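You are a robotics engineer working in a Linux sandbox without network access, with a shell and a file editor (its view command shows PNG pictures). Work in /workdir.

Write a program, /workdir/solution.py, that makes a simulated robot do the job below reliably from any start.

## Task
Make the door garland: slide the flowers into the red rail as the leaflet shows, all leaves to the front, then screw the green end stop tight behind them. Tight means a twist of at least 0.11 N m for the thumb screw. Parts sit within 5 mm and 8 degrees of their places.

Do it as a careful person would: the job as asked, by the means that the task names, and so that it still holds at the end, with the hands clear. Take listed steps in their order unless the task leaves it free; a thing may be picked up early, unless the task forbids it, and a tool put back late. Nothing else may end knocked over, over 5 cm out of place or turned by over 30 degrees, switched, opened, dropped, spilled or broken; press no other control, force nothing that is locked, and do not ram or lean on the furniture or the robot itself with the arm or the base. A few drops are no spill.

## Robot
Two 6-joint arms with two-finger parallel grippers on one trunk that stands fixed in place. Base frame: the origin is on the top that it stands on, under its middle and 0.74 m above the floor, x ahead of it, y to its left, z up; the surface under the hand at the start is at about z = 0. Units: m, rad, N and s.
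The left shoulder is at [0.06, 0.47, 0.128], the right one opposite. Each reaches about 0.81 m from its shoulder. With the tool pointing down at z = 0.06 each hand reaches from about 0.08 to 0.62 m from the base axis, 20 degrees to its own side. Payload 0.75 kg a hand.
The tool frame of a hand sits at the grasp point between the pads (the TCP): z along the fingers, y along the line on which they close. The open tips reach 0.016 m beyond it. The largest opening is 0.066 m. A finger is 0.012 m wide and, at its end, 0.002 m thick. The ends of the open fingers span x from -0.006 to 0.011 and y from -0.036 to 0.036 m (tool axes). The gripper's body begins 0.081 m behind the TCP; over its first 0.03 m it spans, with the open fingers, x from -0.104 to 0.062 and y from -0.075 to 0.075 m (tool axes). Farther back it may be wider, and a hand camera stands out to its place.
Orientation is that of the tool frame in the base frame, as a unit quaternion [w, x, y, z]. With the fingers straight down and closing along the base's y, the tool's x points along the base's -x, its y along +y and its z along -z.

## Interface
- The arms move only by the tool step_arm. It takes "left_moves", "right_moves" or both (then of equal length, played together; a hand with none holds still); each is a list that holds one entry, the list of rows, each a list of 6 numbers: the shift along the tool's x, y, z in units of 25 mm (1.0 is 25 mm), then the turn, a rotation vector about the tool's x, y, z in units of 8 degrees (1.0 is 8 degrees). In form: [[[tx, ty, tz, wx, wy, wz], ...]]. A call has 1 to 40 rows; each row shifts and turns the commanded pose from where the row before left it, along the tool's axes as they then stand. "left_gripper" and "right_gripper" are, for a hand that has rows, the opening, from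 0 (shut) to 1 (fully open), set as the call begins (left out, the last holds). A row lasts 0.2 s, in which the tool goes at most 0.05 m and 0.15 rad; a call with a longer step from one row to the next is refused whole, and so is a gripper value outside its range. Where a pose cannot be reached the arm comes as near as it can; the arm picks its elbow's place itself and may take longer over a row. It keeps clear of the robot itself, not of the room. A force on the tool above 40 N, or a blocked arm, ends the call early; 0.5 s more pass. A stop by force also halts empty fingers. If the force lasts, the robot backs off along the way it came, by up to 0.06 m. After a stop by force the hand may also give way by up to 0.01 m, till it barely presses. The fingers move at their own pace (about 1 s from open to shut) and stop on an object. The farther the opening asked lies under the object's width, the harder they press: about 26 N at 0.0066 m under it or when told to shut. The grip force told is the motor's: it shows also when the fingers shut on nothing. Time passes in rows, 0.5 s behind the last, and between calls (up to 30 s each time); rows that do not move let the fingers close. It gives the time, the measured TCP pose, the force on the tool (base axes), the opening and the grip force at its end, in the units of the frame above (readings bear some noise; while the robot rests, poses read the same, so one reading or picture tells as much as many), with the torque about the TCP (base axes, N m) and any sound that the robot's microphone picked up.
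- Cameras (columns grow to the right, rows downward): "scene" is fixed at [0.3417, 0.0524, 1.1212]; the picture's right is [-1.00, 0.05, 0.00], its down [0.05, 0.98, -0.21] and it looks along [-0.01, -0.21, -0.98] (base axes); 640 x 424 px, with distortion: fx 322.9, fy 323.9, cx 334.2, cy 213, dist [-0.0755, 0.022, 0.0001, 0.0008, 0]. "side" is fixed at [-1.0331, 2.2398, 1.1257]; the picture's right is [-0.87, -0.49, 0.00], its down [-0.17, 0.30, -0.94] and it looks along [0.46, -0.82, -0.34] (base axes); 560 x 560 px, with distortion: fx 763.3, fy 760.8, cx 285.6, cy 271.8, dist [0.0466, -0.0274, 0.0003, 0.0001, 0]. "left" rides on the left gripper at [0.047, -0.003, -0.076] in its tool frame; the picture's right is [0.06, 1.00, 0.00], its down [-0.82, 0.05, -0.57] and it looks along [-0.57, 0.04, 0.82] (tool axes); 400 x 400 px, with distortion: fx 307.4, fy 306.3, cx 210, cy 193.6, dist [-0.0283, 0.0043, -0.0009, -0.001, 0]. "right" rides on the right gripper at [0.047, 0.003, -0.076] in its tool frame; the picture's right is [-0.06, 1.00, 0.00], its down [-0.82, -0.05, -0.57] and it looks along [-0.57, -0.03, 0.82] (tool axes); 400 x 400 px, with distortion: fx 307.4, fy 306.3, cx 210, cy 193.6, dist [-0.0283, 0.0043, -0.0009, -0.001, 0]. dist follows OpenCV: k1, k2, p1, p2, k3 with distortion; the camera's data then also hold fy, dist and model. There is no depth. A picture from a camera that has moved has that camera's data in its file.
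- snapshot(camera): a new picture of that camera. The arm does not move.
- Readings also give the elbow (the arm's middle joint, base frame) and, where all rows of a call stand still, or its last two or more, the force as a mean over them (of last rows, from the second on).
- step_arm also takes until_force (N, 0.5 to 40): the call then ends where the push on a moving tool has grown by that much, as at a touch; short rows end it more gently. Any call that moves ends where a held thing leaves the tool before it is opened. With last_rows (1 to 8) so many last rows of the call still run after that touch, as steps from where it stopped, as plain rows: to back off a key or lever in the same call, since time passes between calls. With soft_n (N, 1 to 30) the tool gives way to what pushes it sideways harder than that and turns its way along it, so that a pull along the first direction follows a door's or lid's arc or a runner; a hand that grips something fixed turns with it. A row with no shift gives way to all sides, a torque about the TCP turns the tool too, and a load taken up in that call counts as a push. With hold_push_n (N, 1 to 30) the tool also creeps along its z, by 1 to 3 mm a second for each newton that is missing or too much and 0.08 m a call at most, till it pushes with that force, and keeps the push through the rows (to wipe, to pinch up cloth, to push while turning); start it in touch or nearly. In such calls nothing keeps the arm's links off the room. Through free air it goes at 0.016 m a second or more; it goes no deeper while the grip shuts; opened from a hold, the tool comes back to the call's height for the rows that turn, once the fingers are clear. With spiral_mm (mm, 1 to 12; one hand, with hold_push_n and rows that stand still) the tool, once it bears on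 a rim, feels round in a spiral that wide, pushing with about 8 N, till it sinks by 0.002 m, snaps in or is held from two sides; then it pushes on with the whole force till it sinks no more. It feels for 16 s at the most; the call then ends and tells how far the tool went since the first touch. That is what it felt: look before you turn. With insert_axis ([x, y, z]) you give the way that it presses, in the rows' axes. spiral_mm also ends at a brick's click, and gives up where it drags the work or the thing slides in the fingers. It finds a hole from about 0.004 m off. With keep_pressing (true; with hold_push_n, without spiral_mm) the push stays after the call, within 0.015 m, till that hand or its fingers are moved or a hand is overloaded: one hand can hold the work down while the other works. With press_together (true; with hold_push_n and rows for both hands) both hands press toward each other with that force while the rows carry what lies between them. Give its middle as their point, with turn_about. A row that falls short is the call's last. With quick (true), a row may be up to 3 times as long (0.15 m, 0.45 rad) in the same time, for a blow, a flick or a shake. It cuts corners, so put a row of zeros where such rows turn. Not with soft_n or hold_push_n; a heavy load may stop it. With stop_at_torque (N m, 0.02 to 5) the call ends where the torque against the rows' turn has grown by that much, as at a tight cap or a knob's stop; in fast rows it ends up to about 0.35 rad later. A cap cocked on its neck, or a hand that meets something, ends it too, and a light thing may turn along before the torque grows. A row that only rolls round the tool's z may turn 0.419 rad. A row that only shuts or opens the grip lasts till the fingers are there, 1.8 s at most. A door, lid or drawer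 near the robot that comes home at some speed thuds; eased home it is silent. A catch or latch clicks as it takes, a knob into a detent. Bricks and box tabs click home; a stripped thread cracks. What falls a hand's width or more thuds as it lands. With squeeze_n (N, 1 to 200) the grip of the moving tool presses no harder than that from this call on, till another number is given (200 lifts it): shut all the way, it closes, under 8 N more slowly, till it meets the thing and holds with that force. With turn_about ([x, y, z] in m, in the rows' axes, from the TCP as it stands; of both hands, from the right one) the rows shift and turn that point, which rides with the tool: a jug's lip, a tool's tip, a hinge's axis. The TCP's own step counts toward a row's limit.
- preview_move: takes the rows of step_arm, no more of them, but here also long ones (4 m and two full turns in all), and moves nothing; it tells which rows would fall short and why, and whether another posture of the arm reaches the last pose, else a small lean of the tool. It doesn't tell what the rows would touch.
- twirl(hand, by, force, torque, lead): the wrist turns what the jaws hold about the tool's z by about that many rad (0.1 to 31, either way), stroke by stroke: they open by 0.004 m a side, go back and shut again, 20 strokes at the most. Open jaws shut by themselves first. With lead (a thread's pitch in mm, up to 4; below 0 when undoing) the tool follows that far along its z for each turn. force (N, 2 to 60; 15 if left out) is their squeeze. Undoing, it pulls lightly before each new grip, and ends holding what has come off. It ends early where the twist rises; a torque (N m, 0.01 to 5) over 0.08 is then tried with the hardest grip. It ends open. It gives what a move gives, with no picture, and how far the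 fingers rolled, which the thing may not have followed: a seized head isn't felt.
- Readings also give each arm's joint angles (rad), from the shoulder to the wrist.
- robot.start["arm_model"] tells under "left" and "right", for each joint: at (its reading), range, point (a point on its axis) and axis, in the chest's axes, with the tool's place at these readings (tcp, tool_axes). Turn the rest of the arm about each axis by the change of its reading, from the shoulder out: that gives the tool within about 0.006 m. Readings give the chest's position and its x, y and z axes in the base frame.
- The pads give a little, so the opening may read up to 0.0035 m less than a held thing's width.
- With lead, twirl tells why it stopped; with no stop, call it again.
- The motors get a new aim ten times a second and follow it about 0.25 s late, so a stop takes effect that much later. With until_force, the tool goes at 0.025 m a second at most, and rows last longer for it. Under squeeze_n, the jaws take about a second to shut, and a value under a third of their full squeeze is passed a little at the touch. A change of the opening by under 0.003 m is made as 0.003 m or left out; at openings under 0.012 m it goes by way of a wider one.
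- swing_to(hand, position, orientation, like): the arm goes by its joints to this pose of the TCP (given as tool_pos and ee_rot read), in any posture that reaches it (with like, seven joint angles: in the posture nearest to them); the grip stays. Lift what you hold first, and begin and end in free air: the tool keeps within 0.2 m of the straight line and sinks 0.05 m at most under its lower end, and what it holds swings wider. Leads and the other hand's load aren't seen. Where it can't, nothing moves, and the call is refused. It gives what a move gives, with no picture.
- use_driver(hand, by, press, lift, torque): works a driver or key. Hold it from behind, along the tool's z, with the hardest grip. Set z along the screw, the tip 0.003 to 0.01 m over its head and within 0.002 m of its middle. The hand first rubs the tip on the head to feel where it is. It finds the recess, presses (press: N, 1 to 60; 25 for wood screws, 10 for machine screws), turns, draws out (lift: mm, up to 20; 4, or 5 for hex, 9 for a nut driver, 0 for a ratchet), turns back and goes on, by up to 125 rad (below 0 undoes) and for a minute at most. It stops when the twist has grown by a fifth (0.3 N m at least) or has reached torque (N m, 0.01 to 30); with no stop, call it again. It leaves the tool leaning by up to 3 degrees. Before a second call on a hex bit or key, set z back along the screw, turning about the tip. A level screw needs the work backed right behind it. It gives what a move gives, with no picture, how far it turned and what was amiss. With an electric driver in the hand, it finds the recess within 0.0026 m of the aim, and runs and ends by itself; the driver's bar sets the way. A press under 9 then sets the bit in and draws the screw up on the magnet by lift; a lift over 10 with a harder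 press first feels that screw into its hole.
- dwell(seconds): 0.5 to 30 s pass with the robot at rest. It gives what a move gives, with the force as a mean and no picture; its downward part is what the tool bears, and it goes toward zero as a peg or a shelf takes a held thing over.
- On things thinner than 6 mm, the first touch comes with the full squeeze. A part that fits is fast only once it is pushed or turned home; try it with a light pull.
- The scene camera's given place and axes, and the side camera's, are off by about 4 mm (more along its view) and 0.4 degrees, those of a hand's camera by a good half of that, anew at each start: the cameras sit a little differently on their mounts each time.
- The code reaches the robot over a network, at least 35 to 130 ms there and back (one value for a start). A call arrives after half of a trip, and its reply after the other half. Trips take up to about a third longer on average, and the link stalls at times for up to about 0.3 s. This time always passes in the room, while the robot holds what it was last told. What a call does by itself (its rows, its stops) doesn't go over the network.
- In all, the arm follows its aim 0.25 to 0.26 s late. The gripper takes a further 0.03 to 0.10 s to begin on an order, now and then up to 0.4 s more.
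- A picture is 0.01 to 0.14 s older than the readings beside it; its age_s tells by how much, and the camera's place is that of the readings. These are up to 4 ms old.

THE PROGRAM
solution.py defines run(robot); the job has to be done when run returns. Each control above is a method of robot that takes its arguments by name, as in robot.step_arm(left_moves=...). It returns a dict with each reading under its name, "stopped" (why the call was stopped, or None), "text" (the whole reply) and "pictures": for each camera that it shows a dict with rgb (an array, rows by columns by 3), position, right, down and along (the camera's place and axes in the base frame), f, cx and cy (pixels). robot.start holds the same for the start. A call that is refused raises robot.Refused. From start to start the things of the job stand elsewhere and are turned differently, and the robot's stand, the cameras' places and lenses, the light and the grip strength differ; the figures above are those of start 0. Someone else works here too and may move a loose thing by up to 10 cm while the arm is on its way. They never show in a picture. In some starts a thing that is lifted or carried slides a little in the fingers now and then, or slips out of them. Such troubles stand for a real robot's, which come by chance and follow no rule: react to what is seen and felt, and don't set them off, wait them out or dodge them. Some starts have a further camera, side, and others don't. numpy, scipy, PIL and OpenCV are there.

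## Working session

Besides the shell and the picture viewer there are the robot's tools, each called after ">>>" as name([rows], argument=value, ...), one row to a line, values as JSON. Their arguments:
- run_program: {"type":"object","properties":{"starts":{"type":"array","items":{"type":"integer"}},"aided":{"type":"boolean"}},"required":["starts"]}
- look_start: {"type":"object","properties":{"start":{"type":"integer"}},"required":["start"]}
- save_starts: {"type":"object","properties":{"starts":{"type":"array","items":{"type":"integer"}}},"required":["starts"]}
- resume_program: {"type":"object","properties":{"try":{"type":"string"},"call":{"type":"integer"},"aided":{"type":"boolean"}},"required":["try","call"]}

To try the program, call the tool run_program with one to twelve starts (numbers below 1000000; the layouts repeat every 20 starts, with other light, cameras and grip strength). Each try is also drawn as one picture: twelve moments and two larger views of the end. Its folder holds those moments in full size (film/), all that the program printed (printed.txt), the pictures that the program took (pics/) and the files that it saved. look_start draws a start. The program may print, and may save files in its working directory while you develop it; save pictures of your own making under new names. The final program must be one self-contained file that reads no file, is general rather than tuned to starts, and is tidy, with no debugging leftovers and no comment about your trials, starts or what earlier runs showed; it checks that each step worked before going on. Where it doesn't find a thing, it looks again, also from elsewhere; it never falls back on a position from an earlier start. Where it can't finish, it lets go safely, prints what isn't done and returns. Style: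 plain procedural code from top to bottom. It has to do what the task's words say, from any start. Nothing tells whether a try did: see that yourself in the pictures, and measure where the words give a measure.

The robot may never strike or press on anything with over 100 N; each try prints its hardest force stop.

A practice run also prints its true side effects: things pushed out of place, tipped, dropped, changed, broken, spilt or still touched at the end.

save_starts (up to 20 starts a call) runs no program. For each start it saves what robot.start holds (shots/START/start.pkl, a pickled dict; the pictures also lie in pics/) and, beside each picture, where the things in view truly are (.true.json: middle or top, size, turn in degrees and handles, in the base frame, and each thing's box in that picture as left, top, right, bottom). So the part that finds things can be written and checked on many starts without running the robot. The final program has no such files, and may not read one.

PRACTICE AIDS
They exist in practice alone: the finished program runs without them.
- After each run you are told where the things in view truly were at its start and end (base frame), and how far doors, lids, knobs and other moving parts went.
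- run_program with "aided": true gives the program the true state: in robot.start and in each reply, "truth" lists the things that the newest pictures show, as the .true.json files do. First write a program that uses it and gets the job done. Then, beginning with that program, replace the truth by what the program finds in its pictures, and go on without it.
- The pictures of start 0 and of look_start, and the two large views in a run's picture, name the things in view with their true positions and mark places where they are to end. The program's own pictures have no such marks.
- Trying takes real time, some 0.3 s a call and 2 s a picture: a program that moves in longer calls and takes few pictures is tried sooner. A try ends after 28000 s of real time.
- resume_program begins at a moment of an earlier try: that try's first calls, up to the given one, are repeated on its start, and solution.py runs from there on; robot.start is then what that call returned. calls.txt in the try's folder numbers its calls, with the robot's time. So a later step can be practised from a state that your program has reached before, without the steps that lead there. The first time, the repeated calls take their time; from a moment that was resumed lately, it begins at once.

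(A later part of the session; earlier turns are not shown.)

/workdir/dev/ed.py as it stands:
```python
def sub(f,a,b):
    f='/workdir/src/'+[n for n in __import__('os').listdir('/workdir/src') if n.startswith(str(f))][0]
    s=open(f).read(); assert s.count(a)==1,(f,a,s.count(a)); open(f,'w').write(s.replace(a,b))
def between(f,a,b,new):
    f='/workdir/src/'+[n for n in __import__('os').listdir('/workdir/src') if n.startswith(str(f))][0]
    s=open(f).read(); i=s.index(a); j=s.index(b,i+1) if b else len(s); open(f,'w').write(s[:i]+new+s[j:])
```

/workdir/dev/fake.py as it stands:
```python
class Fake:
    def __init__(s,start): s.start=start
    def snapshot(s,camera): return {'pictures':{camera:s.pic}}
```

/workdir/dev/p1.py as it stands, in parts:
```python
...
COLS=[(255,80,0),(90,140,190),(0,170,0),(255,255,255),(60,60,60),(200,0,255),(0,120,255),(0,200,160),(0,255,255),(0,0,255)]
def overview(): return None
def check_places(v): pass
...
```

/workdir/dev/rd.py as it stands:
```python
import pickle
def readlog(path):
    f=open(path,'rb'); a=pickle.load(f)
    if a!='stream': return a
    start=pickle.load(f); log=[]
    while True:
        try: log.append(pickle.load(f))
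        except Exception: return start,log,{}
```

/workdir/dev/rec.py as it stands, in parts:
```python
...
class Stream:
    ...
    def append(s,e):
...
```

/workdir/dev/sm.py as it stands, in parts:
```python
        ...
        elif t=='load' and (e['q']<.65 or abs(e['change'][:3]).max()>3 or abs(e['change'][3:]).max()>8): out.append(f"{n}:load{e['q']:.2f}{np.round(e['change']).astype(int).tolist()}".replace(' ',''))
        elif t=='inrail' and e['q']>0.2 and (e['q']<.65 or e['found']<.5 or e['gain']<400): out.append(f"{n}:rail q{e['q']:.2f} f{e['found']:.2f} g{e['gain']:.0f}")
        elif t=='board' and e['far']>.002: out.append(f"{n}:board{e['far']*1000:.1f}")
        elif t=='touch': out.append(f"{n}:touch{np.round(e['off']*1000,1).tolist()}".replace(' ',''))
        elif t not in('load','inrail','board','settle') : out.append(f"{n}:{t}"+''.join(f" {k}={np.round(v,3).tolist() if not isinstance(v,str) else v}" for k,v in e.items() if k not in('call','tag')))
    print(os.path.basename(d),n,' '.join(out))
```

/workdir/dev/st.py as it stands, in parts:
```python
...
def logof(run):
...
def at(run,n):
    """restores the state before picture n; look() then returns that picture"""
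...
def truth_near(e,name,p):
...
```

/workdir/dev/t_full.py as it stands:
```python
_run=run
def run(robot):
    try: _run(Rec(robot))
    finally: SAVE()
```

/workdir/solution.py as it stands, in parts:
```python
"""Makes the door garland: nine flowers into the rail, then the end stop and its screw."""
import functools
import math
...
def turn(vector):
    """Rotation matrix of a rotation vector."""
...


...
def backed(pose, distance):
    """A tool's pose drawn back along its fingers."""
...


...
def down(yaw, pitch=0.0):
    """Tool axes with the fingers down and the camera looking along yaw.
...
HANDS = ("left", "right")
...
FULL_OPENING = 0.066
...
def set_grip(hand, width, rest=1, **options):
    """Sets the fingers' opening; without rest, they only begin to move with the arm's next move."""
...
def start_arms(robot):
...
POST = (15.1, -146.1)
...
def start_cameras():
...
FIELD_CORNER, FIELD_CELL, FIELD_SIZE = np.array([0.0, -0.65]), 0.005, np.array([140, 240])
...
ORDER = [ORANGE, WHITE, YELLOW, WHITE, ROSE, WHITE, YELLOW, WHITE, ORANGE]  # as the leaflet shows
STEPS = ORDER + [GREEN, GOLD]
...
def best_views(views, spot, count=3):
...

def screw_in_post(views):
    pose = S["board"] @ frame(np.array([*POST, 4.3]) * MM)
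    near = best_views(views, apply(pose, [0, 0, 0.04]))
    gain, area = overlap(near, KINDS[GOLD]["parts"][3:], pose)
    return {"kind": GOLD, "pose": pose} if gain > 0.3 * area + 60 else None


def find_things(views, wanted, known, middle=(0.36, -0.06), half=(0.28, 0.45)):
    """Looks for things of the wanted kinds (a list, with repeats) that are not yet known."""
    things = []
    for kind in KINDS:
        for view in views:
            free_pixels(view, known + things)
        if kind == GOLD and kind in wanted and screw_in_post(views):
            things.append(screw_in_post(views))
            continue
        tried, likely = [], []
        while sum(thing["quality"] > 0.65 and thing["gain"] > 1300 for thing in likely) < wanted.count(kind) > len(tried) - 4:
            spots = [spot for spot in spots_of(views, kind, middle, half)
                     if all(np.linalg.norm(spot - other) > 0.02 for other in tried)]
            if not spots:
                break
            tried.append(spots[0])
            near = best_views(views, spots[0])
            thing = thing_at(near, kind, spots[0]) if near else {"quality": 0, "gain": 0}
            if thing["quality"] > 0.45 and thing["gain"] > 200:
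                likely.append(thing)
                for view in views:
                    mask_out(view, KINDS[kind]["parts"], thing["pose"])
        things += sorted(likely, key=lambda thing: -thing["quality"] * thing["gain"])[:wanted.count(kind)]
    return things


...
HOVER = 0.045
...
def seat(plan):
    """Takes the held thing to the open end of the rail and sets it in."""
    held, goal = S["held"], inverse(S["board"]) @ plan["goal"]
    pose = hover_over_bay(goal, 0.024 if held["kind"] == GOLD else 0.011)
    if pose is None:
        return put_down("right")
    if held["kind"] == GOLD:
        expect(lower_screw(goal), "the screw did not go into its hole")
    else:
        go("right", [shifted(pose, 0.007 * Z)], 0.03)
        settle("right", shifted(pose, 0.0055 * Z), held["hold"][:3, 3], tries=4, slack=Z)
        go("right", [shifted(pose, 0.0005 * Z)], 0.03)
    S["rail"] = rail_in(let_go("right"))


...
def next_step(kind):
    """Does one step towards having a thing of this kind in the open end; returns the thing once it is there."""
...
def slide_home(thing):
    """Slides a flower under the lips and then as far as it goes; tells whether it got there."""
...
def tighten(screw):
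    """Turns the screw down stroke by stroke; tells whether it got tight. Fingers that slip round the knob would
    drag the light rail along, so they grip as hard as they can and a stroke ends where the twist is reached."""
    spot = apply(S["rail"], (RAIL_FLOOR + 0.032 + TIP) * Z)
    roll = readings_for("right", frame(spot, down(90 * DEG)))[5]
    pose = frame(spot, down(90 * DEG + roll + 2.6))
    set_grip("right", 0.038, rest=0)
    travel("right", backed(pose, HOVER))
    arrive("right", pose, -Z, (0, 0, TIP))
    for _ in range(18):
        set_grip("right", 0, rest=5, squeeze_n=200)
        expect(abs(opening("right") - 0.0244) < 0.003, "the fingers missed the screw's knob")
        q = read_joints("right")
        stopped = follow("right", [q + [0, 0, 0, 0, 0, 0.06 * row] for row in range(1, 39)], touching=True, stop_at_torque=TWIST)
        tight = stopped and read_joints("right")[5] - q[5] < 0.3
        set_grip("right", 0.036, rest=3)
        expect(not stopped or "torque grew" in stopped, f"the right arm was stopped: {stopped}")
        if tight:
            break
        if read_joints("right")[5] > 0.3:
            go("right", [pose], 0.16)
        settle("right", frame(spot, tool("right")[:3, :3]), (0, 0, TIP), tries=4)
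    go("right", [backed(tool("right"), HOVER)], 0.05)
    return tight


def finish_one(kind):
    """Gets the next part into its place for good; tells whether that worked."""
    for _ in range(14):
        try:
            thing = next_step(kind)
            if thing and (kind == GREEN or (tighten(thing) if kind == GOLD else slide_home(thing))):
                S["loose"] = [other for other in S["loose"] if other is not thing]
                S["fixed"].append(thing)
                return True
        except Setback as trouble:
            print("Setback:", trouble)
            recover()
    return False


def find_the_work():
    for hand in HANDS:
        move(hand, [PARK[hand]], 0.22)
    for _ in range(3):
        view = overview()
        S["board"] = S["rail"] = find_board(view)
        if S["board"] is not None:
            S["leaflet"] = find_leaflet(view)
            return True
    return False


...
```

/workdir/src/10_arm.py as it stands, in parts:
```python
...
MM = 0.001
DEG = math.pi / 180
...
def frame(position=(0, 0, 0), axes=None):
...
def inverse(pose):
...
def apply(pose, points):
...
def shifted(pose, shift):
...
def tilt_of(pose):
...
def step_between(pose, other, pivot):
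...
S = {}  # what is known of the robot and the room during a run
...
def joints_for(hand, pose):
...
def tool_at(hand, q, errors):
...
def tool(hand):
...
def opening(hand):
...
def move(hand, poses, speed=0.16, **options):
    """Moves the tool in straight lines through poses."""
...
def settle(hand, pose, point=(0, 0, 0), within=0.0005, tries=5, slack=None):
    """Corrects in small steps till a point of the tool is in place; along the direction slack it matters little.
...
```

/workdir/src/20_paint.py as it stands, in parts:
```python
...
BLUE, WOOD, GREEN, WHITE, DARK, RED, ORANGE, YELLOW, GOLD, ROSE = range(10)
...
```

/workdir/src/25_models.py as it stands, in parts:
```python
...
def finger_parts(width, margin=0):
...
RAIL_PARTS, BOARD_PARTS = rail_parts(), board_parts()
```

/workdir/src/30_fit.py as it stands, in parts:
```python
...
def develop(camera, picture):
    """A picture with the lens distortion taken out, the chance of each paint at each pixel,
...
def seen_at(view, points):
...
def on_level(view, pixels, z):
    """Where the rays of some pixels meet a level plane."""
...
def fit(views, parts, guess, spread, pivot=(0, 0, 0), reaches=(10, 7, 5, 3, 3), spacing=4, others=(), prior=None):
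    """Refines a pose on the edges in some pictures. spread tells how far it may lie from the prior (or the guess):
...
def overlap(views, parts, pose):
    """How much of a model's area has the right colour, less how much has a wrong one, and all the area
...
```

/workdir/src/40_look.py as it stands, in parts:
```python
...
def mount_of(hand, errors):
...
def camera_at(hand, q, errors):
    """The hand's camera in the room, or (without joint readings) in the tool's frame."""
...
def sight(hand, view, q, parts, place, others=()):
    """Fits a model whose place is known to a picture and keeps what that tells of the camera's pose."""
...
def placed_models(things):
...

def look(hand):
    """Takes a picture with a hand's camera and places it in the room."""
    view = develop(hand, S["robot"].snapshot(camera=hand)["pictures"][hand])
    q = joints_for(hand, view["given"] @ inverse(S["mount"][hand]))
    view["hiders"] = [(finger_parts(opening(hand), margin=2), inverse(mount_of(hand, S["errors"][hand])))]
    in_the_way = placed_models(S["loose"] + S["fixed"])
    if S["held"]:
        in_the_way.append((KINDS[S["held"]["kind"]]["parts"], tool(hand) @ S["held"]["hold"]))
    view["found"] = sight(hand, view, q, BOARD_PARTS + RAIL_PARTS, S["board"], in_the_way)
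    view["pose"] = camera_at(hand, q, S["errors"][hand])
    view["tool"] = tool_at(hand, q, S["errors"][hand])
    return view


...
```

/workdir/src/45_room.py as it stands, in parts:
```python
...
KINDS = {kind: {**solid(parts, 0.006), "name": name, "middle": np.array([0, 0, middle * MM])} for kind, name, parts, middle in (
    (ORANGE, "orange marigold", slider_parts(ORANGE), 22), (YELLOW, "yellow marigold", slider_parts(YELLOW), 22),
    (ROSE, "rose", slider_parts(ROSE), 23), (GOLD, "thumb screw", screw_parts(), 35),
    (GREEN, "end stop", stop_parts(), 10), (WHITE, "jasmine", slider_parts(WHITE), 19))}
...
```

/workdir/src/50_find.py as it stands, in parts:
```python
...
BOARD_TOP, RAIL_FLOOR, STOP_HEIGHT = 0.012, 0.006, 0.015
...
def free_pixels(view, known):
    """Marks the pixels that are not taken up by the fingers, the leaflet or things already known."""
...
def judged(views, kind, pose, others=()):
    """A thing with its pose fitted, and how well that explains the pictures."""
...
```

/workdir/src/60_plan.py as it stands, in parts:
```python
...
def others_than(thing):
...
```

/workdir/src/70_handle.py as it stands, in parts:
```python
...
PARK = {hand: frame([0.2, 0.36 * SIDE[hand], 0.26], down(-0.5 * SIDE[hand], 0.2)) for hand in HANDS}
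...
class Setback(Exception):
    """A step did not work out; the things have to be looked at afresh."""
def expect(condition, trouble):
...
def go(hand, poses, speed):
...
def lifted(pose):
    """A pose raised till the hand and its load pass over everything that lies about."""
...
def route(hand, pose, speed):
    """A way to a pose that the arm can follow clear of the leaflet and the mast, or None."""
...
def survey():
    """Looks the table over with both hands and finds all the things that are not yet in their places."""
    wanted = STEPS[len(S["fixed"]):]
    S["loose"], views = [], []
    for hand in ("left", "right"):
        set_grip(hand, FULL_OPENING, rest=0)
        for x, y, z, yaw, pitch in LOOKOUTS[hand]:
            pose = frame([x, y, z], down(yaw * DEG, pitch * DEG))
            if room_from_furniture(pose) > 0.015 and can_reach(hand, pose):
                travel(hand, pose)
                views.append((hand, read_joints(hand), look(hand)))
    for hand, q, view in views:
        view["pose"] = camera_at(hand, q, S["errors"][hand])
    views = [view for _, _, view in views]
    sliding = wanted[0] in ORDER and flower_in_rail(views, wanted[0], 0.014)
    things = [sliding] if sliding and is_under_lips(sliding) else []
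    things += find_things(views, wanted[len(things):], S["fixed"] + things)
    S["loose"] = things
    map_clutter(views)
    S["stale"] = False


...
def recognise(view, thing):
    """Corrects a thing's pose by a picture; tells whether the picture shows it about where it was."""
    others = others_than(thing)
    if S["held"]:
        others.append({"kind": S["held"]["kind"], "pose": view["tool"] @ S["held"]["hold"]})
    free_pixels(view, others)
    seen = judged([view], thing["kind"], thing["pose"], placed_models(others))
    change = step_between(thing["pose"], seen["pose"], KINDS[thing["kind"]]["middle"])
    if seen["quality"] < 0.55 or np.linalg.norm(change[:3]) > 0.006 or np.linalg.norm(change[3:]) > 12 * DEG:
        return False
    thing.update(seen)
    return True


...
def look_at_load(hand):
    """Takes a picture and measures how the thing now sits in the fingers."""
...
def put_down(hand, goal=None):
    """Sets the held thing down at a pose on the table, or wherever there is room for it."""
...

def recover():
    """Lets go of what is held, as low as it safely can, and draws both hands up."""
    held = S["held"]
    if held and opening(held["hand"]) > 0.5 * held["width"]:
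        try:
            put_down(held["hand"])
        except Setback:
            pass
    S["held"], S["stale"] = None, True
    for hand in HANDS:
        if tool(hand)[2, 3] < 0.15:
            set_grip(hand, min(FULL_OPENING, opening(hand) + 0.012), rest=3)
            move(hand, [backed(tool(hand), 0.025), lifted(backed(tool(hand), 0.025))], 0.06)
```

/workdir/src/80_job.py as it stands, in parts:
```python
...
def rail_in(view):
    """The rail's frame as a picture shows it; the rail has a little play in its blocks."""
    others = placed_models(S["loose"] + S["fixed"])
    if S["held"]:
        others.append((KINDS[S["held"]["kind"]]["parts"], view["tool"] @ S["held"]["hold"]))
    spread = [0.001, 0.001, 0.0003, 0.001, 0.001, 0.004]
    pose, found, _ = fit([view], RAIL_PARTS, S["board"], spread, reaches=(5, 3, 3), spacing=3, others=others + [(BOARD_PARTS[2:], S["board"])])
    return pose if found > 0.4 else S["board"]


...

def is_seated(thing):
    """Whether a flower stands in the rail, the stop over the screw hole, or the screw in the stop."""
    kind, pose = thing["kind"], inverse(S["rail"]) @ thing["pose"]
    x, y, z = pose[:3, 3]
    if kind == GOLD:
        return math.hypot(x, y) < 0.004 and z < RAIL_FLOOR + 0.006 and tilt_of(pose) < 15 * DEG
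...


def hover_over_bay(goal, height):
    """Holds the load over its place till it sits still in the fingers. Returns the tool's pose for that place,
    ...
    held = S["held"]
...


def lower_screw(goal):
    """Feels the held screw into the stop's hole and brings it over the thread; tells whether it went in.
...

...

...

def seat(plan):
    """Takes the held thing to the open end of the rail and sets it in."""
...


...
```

View /workdir/v/m.png

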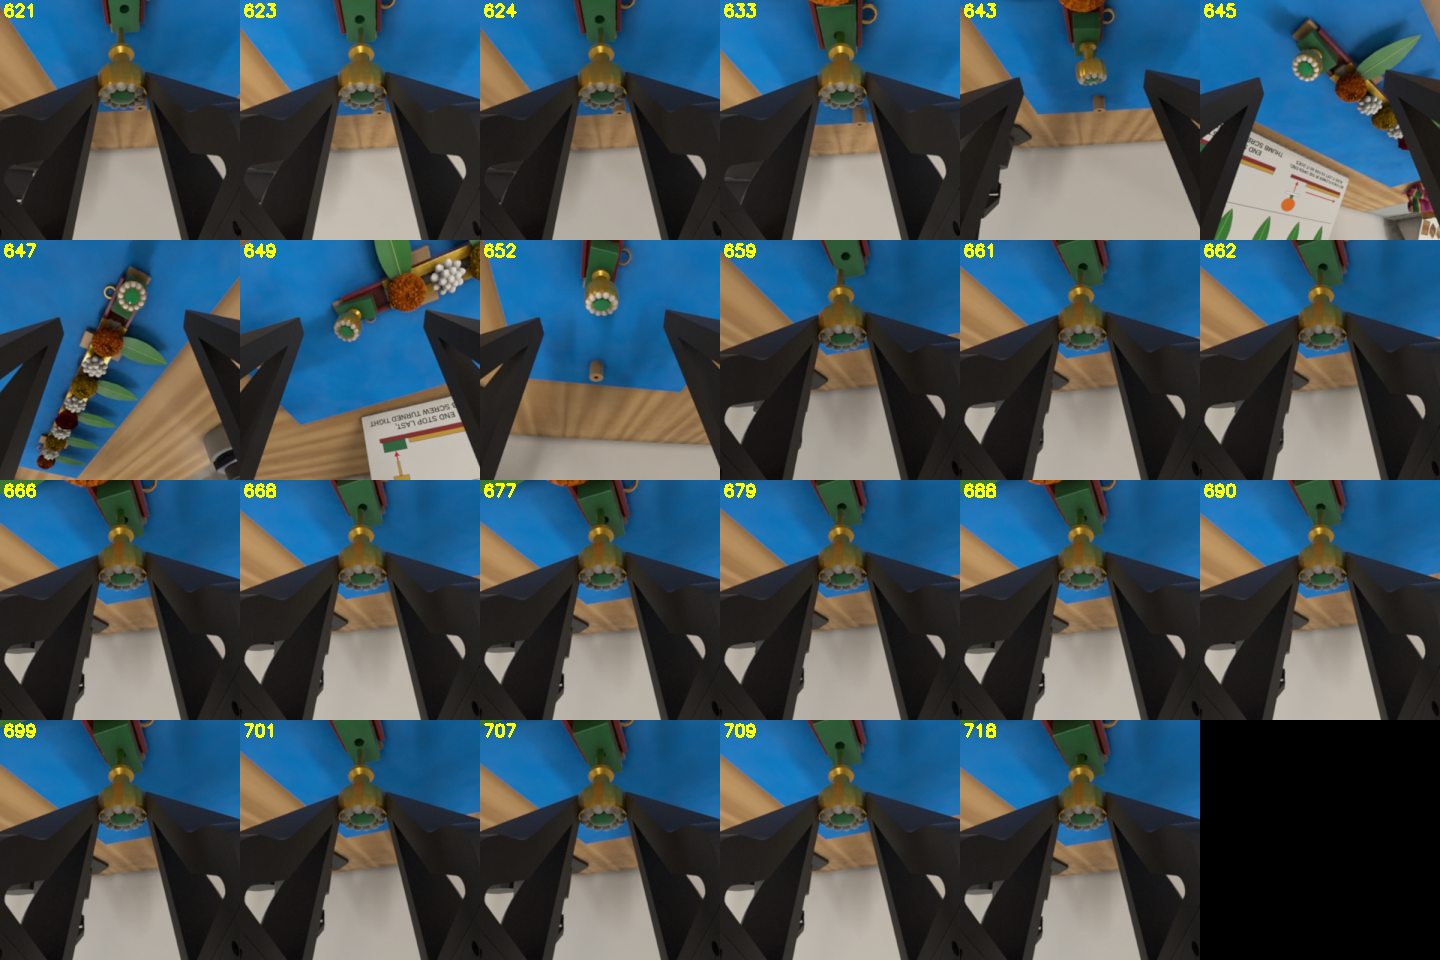

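```bash
cd /workdir && cat > dev/s1.py <<'E'
exec(open('/workdir/dev/st.py').read())
for run in sys.argv[1:]:
    start,log,_=logof(run); L=[e for e in log]
    for i,e in enumerate(L):
        if e['call']=='note' and e['tag']=='touch' and e['depth']>.0024:
            snap=L[i-1]; rel=next(x for x in L[i:] if x['call']=='step_arm' and x['kw'].get('right_gripper',0)>.5); nxt=next(x for x in L[i:] if x['call']=='snapshot')
            at(run,snap['n']); tip=S['held']['hold'][:3,3]; S['reply']=snap['state']['reply']; t0=tool('right'); rail=S['rail']; stop=S['fixed'][-1]['pose']
            S['reply']=[x for x in L if x.get('n')==rel['n']-1][0]['out']; t1=tool('right')
            tr=lambda e,n:[(t['centre'],t['tilt']) for t in e['out']['truth'] if n in t['name']][:1]
            fin=[x for x in L if x['call']=='snapshot' and tr(x,'screw')][-1]
            print(run,snap['n'],'tip@touch',apply(inverse(rail),apply(t0,tip))*1e3,'stop',(inverse(rail)@stop)[:2,3]*1e3,'@release',apply(inverse(rail),apply(t1,tip))*1e3,'tilt',round(tilt_of(t1@S['held']['hold'])/DEG,1),tr(snap,'screw'),tr(nxt,'screw'),S['reply']['right_contact_force'])
E
python dev/s1.py 013_start26 013_start28 013_start39 014_start{0,1,3,4,5}
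```

```text
013_start26 670 tip@touch [-0.233 -4.711 16.321] stop [ 0.56  -2.907] @release [-0.346  1.365  6.452] tilt 0.4 [([0.318, -0.163, 0.053], 1)] [([0.319, -0.161, 0.042], 0)] [-3.3, -8.3, 3.4]
013_start28 722 tip@touch [-0.772 -2.394 16.704] stop [-0.362 -1.145] @release [0.418 0.151 6.71 ] tilt 0.2 [([0.318, -0.163, 0.054], 2)] [([0.319, -0.161, 0.042], 0)] [0.8, 2.4, 5.2]
013_start39 628 tip@touch [-1.527  0.901 17.01 ] stop [-0.403  1.49 ] @release [ 0.433 -1.538  6.713] tilt 0.2 [([0.317, -0.158, 0.054], 2)] [([0.319, -0.16, 0.042], 0)] [-0.1, -0.5, 4.4]
014_start0 583 tip@touch [ 0.394 -2.858 17.702] stop [ 0.846 -2.392] @release [-0.122 -1.092  6.266] tilt 0.4 [([0.318, -0.162, 0.054], 2)] [([0.318, -0.16, 0.042], 0)] [9.6, 19.6, -4.0]
014_start1 664 tip@touch [-0.205  1.493 15.146] stop [ 0.71  -0.041] @release [ 0.682 -0.099  6.7  ] tilt 0.2 [([0.318, -0.16, 0.051], 2)] [([0.319, -0.162, 0.042], 0)] [-0.1, 1.1, 7.8]
014_start3 1082 tip@touch [-1.517 -0.921 17.725] stop [-0.252 -0.026] @release [1.43  2.838 6.99 ] tilt 0.5 [([0.316, -0.162, 0.054], 1)] [([0.319, -0.16, 0.042], 0)] [9.4, 19.0, -3.0]
014_start4 633 tip@touch [ 1.063 -0.495 16.407] stop [ 0.414 -1.339] @release [0.422 0.321 8.356] tilt 0.4 [([0.319, -0.161, 0.053], 1)] [([0.32, -0.174, 0.042], 18)] [2.5, 3.2, 5.2]
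014_start4 718 tip@touch [-2.115 -8.661 14.771] stop [-0.241 -7.83 ] @release [-0.624 -0.719  5.899] tilt 0.3 [([0.318, -0.168, 0.052], 1)] [([0.319, -0.161, 0.042], 0)] [12.5, 19.2, -3.8]
014_start5 587 tip@touch [-1.207 -0.658 17.585] stop [-0.791 -0.963] @release [-0.8   -1.729  5.824] tilt 0.3 [([0.317, -0.161, 0.054], 1)] [([0.317, -0.161, 0.042], 0)] [10.1, 17.3, -4.3]
```

```bash
cd /workdir && python - <<'E'
exec(open('dev/ed.py').read())
between(80,'def lower_screw','def seat(','''def find_stop(view):
    """Finds the end stop anew in the open end. If it has been upset, it has to be set in again."""
    stop, others = S["fixed"][-1], S["loose"] + S["fixed"][:-1] + load_in(view)
    free_pixels(view, others)
    pose = max((S["rail"] @ frame([0, y, RAIL_FLOOR]) for y in np.arange(-0.016, 0.005, 0.002)),
               key=lambda pose: overlap([view], KINDS[GREEN]["parts"], pose)[0])
    seen = judged([view], GREEN, pose, placed_models(others))
    LOG('stop', q=seen["quality"], gain=seen["gain"], at=(inverse(S["rail"]) @ seen["pose"])[:3, 3], tilt=tilt_of(seen["pose"]))
    if seen["quality"] < 0.5 or not stands_in_rail(seen, -0.012, 0.005):
        S["fixed"].pop()
        raise Setback("the end stop is out of its place")
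    stop.update(seen)
    return stop


def lower_screw(goal):
    """Feels the held screw into the stop's hole and sets it on the thread; tells whether it went in.
    Where the tip lands on the stop instead, its height is known, and so its place along the line of sight."""
    held = S["held"]
    axes, tip = (S["rail"] @ goal @ inverse(held["hold"]))[:3, :3], held["hold"][:3, 3]

    def tip_at(place):
        return frame(place - axes @ tip, axes)

    def lower_to(height):
        return move("right", [shifted(tool("right"), (height - apply(tool("right"), tip)[2]) * Z)], 0.03)

    view = look("right")
    for _ in range(8):
        mouth = apply(find_stop(view)["pose"], STOP_HEIGHT * Z)
        go("right", [tip_at(mouth + 0.004 * Z)], 0.03)
        settle("right", tip_at(mouth + 0.002 * Z), tip, 0.0004, 6, Z)
        stopped = lower_to(mouth[2] - 0.004)
        view = look("right")
        depth = mouth[2] - apply(view["tool"], tip)[2]
        LOG('touch', depth=depth, off=apply(view["tool"], tip) - mouth)
        if depth > 0.0024 and not stopped:
            thread = apply(S["rail"], RAIL_FLOOR * Z)
            go("right", [tip_at(thread + 0.006 * Z)], 0.03)
            settle("right", tip_at(thread + 0.004 * Z), tip, 0.0005, 4, Z)
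            for _ in range(3):
                if apply(tool("right"), tip)[2] > thread[2] + 0.0002:
                    lower_to(thread[2] - 0.001)
            return True
        landed = on_level(view, seen_at(view, apply(view["tool"], tip)), mouth[2])
        tip = (tip + apply(inverse(view["tool"]), landed)) / 2
        go("right", [shifted(tool("right"), 0.012 * Z)], 0.04)
        before = held["hold"]
        view = look_at_load("right")
        if np.linalg.norm(held["hold"][:3, 3] - before[:3, 3]) > 0.0015:
            axes, tip = (S["rail"] @ goal @ inverse(held["hold"]))[:3, :3], held["hold"][:3, 3]
    return False


''')
between(80,'def is_seated','def hover_over_bay','''def stands_in_rail(thing, first, last):
    """Whether a flower or the stop stands square on the rail's floor, between two places along it."""
    pose = inverse(S["rail"]) @ thing["pose"]
    x, y, z = pose[:3, 3]
    square = abs(pose[0, 0]) if thing["kind"] in (WHITE, GREEN) else pose[0, 0]
    return (first < y < last and abs(x) < 0.002 and abs(z - RAIL_FLOOR) < 0.0025
            and square > math.cos(5 * DEG) and tilt_of(pose) < 5 * DEG)


def is_seated(thing):
    """Whether a flower stands in the rail, the stop over the screw hole, or the screw in the stop."""
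    if thing["kind"] == GOLD:
        x, y, z = apply(inverse(S["rail"]), thing["pose"][:3, 3])
        return math.hypot(x, y) < 0.004 and z < RAIL_FLOOR + 0.006 and tilt_of(thing["pose"]) < 10 * DEG
    return stands_in_rail(thing, -0.0035, 0.0035) if thing["kind"] == GREEN else stands_in_rail(thing, -0.005, 0.36)


''')
sub(80,'''    others = placed_models(S["loose"] + S["fixed"])
    if S["held"]:
        others.append((KINDS[S["held"]["kind"]]["parts"], view["tool"] @ S["held"]["hold"]))
    spread = [0.001, 0.001, 0.0003, 0.001, 0.001, 0.004]
    pose, found, _ = fit([view], RAIL_PARTS, S["board"], spread, reaches=(5, 3, 3), spacing=3, others=others + [(BOARD_PARTS[2:], S["board"])])
''','''    others = placed_models(S["loose"] + S["fixed"] + load_in(view)) + [(BOARD_PARTS[2:], S["board"])]
    spread = [0.001, 0.001, 0.0003, 0.001, 0.001, 0.004]
    pose, found, _ = fit([view], RAIL_PARTS, S["board"], spread, reaches=(5, 3, 3), spacing=3, others=others)
    LOG('rail', found=found, at=step_between(S["board"], pose, np.zeros(3)))
''')
sub(70,'''    others = others_than(thing)
    if S["held"]:
        others.append({"kind": S["held"]["kind"], "pose": view["tool"] @ S["held"]["hold"]})
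    free_pixels''','''    others = others_than(thing) + load_in(view)
    free_pixels''')
between(40,'def look(hand)','def overview','''def load_in(view):
    """What the hand holds as it takes a picture: a list of one thing, or an empty one."""
    return [{"kind": S["held"]["kind"], "pose": view["tool"] @ S["held"]["hold"]}] if S["held"] else []


def look(hand):
    """Takes a picture with a hand's camera and places it in the room."""
    view = develop(hand, S["robot"].snapshot(camera=hand)["pictures"][hand])
    q = joints_for(hand, view["given"] @ inverse(S["mount"][hand]))
    view["hiders"] = [(finger_parts(opening(hand), margin=2), inverse(mount_of(hand, S["errors"][hand])))]
    view["tool"] = tool_at(hand, q, S["errors"][hand])
    sight(hand, view, q, BOARD_PARTS + RAIL_PARTS, S["board"], placed_models(S["loose"] + S["fixed"] + load_in(view)))
    view["pose"] = camera_at(hand, q, S["errors"][hand])
    view["tool"] = tool_at(hand, q, S["errors"][hand])
    return view


''')
E
grep -n '"found"\]' src/*.py
cat > dev/s2.py <<'E'
exec(open('/workdir/dev/st.py').read())
def LOG(tag,**k): print('  ',tag,{a:np.round(b,4).tolist() for a,b in k.items()},end=' ')
for run,ns in(('014_start4',(624,662,668,679,690,709)),)+tuple((r,None) for r in sys.argv[1:]):
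    start,log,_=logof(run)
    if ns is None: ns=[[x for x in log[:i] if x['call']=='snapshot'][-2]['n'] for i,e in enumerate(log) if e.get('tag')=='touch']
    for n in ns:
        e=at(run,n); v=look('right'); print(run,n,end='')
        try: find_stop(v)
        except Setback as t: print(t,end='')
        T=truth_near(e,'end stop',[.32,-.16,.03]); print(T and T['centre'], apply(S['rail'],[0,0,0])[:2])
E
python dev/s2.py 013_start26 013_start28 013_start39 014_start{0,1,3,5}
```

```text
014_start4 624   stop {'q': 0.7724, 'gain': 723.0554, 'at': [0.0006, -0.0129, 0.007], 'tilt': 0.0039} the end stop is out of its place[0.318, -0.163, 0.026] [ 0.321 -0.154]
014_start4 662   stop {'q': 0.8496, 'gain': 833.5883, 'at': [-0.0003, -0.0083, 0.0056], 'tilt': 0.0113} [0.318, -0.169, 0.026] [ 0.321 -0.154]
014_start4 668   stop {'q': 0.8416, 'gain': 826.677, 'at': [-0.0004, -0.0081, 0.0059], 'tilt': 0.0103} [0.318, -0.169, 0.026] [ 0.321 -0.154]
014_start4 679   stop {'q': 0.8436, 'gain': 831.9726, 'at': [-0.0006, -0.0082, 0.0057], 'tilt': 0.0099} [0.318, -0.169, 0.026] [ 0.321 -0.154]
014_start4 690   stop {'q': 0.8627, 'gain': 836.92, 'at': [-0.0004, -0.008, 0.0056], 'tilt': 0.0096} [0.318, -0.169, 0.026] [ 0.321 -0.154]
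014_start4 709   stop {'q': 0.861, 'gain': 821.1152, 'at': [-0.0004, -0.0083, 0.0057], 'tilt': 0.0095} [0.319, -0.169, 0.026] [ 0.321 -0.154]
013_start26 661   stop {'q': 0.7708, 'gain': 382.1277, 'at': [0.0006, -0.003, 0.006], 'tilt': 0.0001} [0.319, -0.161, 0.026] [ 0.313 -0.155]
013_start28 707   stop {'q': 0.8072, 'gain': 841.3485, 'at': [-0.0001, -0.0009, 0.006], 'tilt': 0.0001} [0.318, -0.162, 0.026] [ 0.32  -0.155]
013_start28 718   stop {'q': 0.8002, 'gain': 857.0144, 'at': [-0.0004, -0.0012, 0.006], 'tilt': 0.0001} [0.318, -0.162, 0.026] [ 0.32  -0.155]
013_start39 619   stop {'q': 0.8217, 'gain': 677.3668, 'at': [-0.0004, 0.0015, 0.006], 'tilt': 0.0} [0.318, -0.158, 0.026] [ 0.322 -0.158]
014_start0 579   stop {'q': 0.8385, 'gain': 567.1839, 'at': [0.0009, -0.0024, 0.006], 'tilt': 0.0001} [0.319, -0.163, 0.026] [ 0.321 -0.169]
014_start1 655   stop {'q': 0.7618, 'gain': 689.3999, 'at': [0.0007, -0.0, 0.006], 'tilt': 0.0} [0.319, -0.162, 0.026] [ 0.321 -0.161]
014_start3 1076   stop {'q': 0.8177, 'gain': 337.0414, 'at': [-0.0003, 0.0001, 0.006], 'tilt': 0.0001} [0.318, -0.162, 0.026] [ 0.324 -0.148]
014_start5 578   stop {'q': 0.7329, 'gain': 190.1427, 'at': [-0.0007, -0.0009, 0.006], 'tilt': 0.0} [0.318, -0.162, 0.026] [ 0.314 -0.162]
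```

```bash
cd /workdir && python - <<'E'
exec(open('dev/ed.py').read())
between(80,'    pose = max((S["rail"] @ frame([0, y, RAIL_FLOOR]) for y in np.arange(-0.016','    LOG(\'stop\'','''    guesses = [stop["pose"]] + [S["rail"] @ frame([0, y * MM, RAIL_FLOOR]) for y in (2, -2, -6, -10)]
    seen = max((judged([view], GREEN, guess, placed_models(others)) for guess in guesses), key=lambda seen: seen["quality"])
    LOG('all', q=[(judged([view], GREEN, g, placed_models(others))['quality'],(inverse(S["rail"]) @ judged([view], GREEN, g, placed_models(others))['pose'])[1,3]*1e3) for g in guesses])
''')
E
sed -i 's/np.round(b,4)/np.round(b,4 if a=="at" else 2)/' dev/s2.py; python dev/s2.py 013_start26 013_start28 013_start39 014_start{0,1,3,5} | sed 's/ //g' | cut -c1-220
```

```text
014_start4624all{'q':[[0.9,-1.31],[0.9,-1.31],[0.9,-1.32],[0.74,-5.99],[0.78,-10.08]]}stop{'q':0.9,'gain':736.0,'at':[0.0004,-0.0013,0.006],'tilt':0.0}[0.318,-0.163,0.026][0.321-0.154]
014_start4662all{'q':[[0.52,-1.45],[0.49,1.05],[0.52,-3.12],[0.84,-8.08],[0.85,-8.52]]}stop{'q':0.85,'gain':837.32,'at':[-0.0004,-0.0085,0.0054],'tilt':0.01}[0.318,-0.169,0.026][0.321-0.154]
014_start4668all{'q':[[0.6,-1.54],[0.61,0.87],[0.63,-2.45],[0.84,-7.87],[0.85,-8.34]]}stop{'q':0.85,'gain':838.04,'at':[-0.0005,-0.0083,0.0057],'tilt':0.01}[0.318,-0.169,0.026][0.321-0.154]
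014_start4679all{'q':[[0.6,-2.76],[0.54,0.79],[0.59,-2.48],[0.84,-7.92],[0.84,-8.35]]}stop{'q':0.84,'gain':833.83,'at':[-0.0006,-0.0083,0.0056],'tilt':0.01}[0.318,-0.169,0.026][0.321-0.154]
014_start4690all{'q':[[0.55,-3.14],[0.49,0.79],[0.65,-3.85],[0.86,-7.79],[0.87,-8.23]]}stop{'q':0.87,'gain':843.59,'at':[-0.0005,-0.0082,0.0054],'tilt':0.01}[0.318,-0.169,0.026][0.321-0.154]
014_start4709all{'q':[[0.85,-7.82],[0.49,1.29],[0.61,-4.67],[0.85,-8.07],[0.86,-8.5]]}stop{'q':0.86,'gain':826.48,'at':[-0.0004,-0.0085,0.0055],'tilt':0.01}[0.319,-0.169,0.026][0.321-0.154]
013_start26661all{'q':[[0.77,-2.95],[0.6,0.42],[0.77,-2.97],[0.77,-3.02],[0.56,-8.91]]}stop{'q':0.77,'gain':383.55,'at':[0.0006,-0.003,0.006],'tilt':0.0}[0.319,-0.161,0.026][0.313-0.155]
013_start28707all{'q':[[0.81,-0.91],[0.81,-0.91],[0.81,-0.92],[0.8,-0.97],[0.41,-9.96]]}stop{'q':0.81,'gain':841.57,'at':[-0.0001,-0.0009,0.006],'tilt':0.0}[0.318,-0.162,0.026][0.32-0.155]
013_start28718all{'q':[[0.8,-1.16],[0.8,-1.15],[0.8,-1.16],[0.8,-1.17],[0.47,-9.97]]}stop{'q':0.8,'gain':857.14,'at':[-0.0004,-0.0012,0.006],'tilt':0.0}[0.318,-0.162,0.026][0.32-0.155]
013_start39619all{'q':[[0.82,1.5],[0.82,1.5],[0.82,1.5],[0.45,-4.95],[0.39,-8.15]]}stop{'q':0.82,'gain':677.42,'at':[-0.0004,0.0015,0.006],'tilt':0.0}[0.318,-0.158,0.026][0.322-0.158]
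014_start0579all{'q':[[0.84,-2.36],[0.84,-2.28],[0.84,-2.37],[0.84,-2.48],[0.63,-7.96]]}stop{'q':0.84,'gain':567.5,'at':[0.0008,-0.0023,0.006],'tilt':0.0}[0.319,-0.163,0.026][0.321-0.169]
014_start1655all{'q':[[0.76,-0.04],[0.76,-0.03],[0.76,-0.04],[0.42,-6.02],[0.44,-10.05]]}stop{'q':0.76,'gain':690.83,'at':[0.0007,-0.0,0.006],'tilt':0.0}[0.319,-0.162,0.026][0.321-0.161]
014_start31076all{'q':[[0.82,0.04],[0.82,0.08],[0.82,0.03],[0.48,-4.82],[0.36,-9.35]]}stop{'q':0.82,'gain':336.93,'at':[-0.0003,0.0001,0.006],'tilt':0.0}[0.318,-0.162,0.026][0.324-0.148]
014_start5578all{'q':[[0.73,-0.91],[0.74,-0.89],[0.73,-0.94],[0.59,-4.41],[0.32,-9.08]]}stop{'q':0.74,'gain':192.16,'at':[-0.0008,-0.0009,0.006],'tilt':0.0}[0.318,-0.162,0.026][0.314-0.162]
```

```bash
cd /workdir && python - <<'E'
exec(open('dev/ed.py').read())
between(80,"    LOG('all'","    LOG('stop'",'')
sub(80,'''    guesses = [stop["pose"]]''','''    if overlap([view], KINDS[GREEN]["parts"], stop["pose"])[1] < 200:
        return stop
    guesses = [stop["pose"]]''')
between(50,'def screw_in_post','def find_things','''def standing_screw(views):
    """The screw, if it stands in its holder or in the end stop; else None."""
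    places = [S["board"] @ frame(np.array([*POST, 4.3]) * MM)]
    if len(S["fixed"]) > len(ORDER):
        places.append(S["rail"] @ frame((RAIL_FLOOR - 0.0015) * Z))
    for pose in places:
        gain, area = overlap(best_views(views, apply(pose, 0.04 * Z)), KINDS[GOLD]["parts"][3:], pose)
        LOG('standing', gain=gain, area=area)
        if gain > 0.3 * area + 60:
            return {"kind": GOLD, "pose": pose}
    return None


''')
sub(50,'''        if kind == GOLD and kind in wanted and screw_in_post(views):
            things.append(screw_in_post(views))
            continue
''','''        screw = kind == GOLD and kind in wanted and standing_screw(views)
        if screw:
            things.append(screw)
            continue
''')
sub(50,"middle=(0.36, -0.06), half=(0.28, 0.45)","middle=(0.36, -0.07), half=(0.28, 0.48)")
sub(70,'''    S["loose"], views = [], []
''','''    S["loose"], views = [], []
    aside = min(S["surveys"], 1) * turn(2.4 * S["surveys"] * Z) @ X  # each further survey looks from other places
''')
sub(70,"pose = frame([x, y, z], down(yaw * DEG, pitch * DEG))","pose = frame([x, y, z] + 0.03 * aside, down((yaw + 20 * aside[1]) * DEG, pitch * DEG))")
sub(70,'''    S["stale"] = False
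''','''    S["stale"], S["surveys"] = False, S["surveys"] + 1
''')
between(70,'def recover',None,'''def recover():
    """Sets down what is held, where there is room or else where it came from, and draws both hands up."""
    held = S["held"]
    for goal in (None, held["thing"]["pose"]) if held else ():
        if S["held"] and opening(held["hand"]) > 0.5 * held["width"]:
            with contextlib.suppress(Setback):
                put_down(held["hand"], goal)
    S["held"], S["stale"] = None, True
    for hand in HANDS:
        if tool(hand)[2, 3] < 0.15:
            set_grip(hand, min(FULL_OPENING, opening(hand) + 0.012), rest=3)
            move(hand, [backed(tool(hand), 0.025), lifted(backed(tool(hand), 0.025))], 0.06)


''')
sub('00','import functools','import contextlib\nimport functools')
sub(80,'''        return math.hypot(x, y) < 0.004 and z < RAIL_FLOOR + 0.006 and tilt_of(thing["pose"]) < 10 * DEG
''','''        upright = tilt_of(thing["pose"]) < 10 * DEG
        return upright and math.hypot(x, y) < 0.004 and z < RAIL_FLOOR + 0.006 and not thing.get("spins idly")
''')
sub(80,'''    go("right", [backed(tool("right"), HOVER)], 0.05)
    return tight
''','''    go("right", [backed(tool("right"), HOVER)], 0.05)
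    screw["spins idly"] = not tight
    return tight
''')
sub(80,'''    if held["kind"] == GOLD:
        expect(lower_screw(goal), "the screw did not go into its hole")
''','''    if held["kind"] == GOLD:
        expect(lower_screw(goal), "the screw did not go into its hole")
        held["thing"]["spins idly"] = False
''')
between(80,'def finish_one','def find_the_work','''def make_garland():
    """Gets one part after the other into its place for good, with a limited number of goes at each."""
    goes = [16] * len(STEPS) + [0]
    while goes[len(S["fixed"])]:
        goes[len(S["fixed"])] -= 1
        kind = STEPS[len(S["fixed"])]
        try:
            thing = next_step(kind)
            if thing and (kind == GREEN or (tighten(thing) if kind == GOLD else slide_home(thing))):
                S["loose"] = [other for other in S["loose"] if other is not thing]
                S["fixed"].append(thing)
        except (Setback, S["robot"].Refused) as trouble:
            print("Looking again, since", trouble)
            recover()


''')
between(80,'def run(robot)',None,'''def run(robot):
    start_arms(robot)
    start_cameras()
    S.update(loose=[], fixed=[], tried=[], held=None, stale=True, surveys=0, clutter=np.zeros(FIELD_SIZE[::-1]))
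    if not find_the_work():
        print("Not done: the board with the rail was not found.")
        return
    make_garland()
    for hand in HANDS:
        move(hand, route(hand, PARK[hand], 0.2) or [lifted(tool(hand))], 0.2)
    left = [KINDS[kind]["name"] for kind in STEPS[len(S["fixed"]):]]
    print("Not done: " + ", ".join(left) if left else "The garland is made and its screw is tight.")
''')
s=open('dev/sm.py').read()
s=s.replace("elif t not in('load','inrail','board','settle')","elif t=='rail':\n            if e['found']<.5 or abs(e['at'][:3]).max()>.002: out.append(f\"{n}:RAIL{e['found']:.2f}{np.round(e['at'][:3]*1e3).astype(int).tolist()}\".replace(' ',''))\n        elif t=='stop': out.append(f\"stop{e['q']:.2f}y{e['at'][1]*1e3:.0f}\")\n        elif t not in('load','inrail','board','settle','standing')")
s=s.replace("(e['q']<.65 or e['found']<.5 or e['gain']<400)","(e['q']<.55 or e['found']<.4 or e['gain']<220)").replace("e['far']>.002","e['far']>.003")
open('dev/sm.py','w').write(s)
E
tail -c 300 src/70_handle.py | cat -A | tail -4; cat src/*.py dev/rec.py dev/t_full.py > solution.py; python -c "import solution"; python -m pyflakes solution.py 2>&1 | head
```

```text
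            set_grip(hand, min(FULL_OPENING, opening(hand) + 0.012), rest=3)$
            move(hand, [backed(tool(hand), 0.025), lifted(backed(tool(hand), 0.025))], 0.06)$
$
$
python3.13: No module named pyflakes
```

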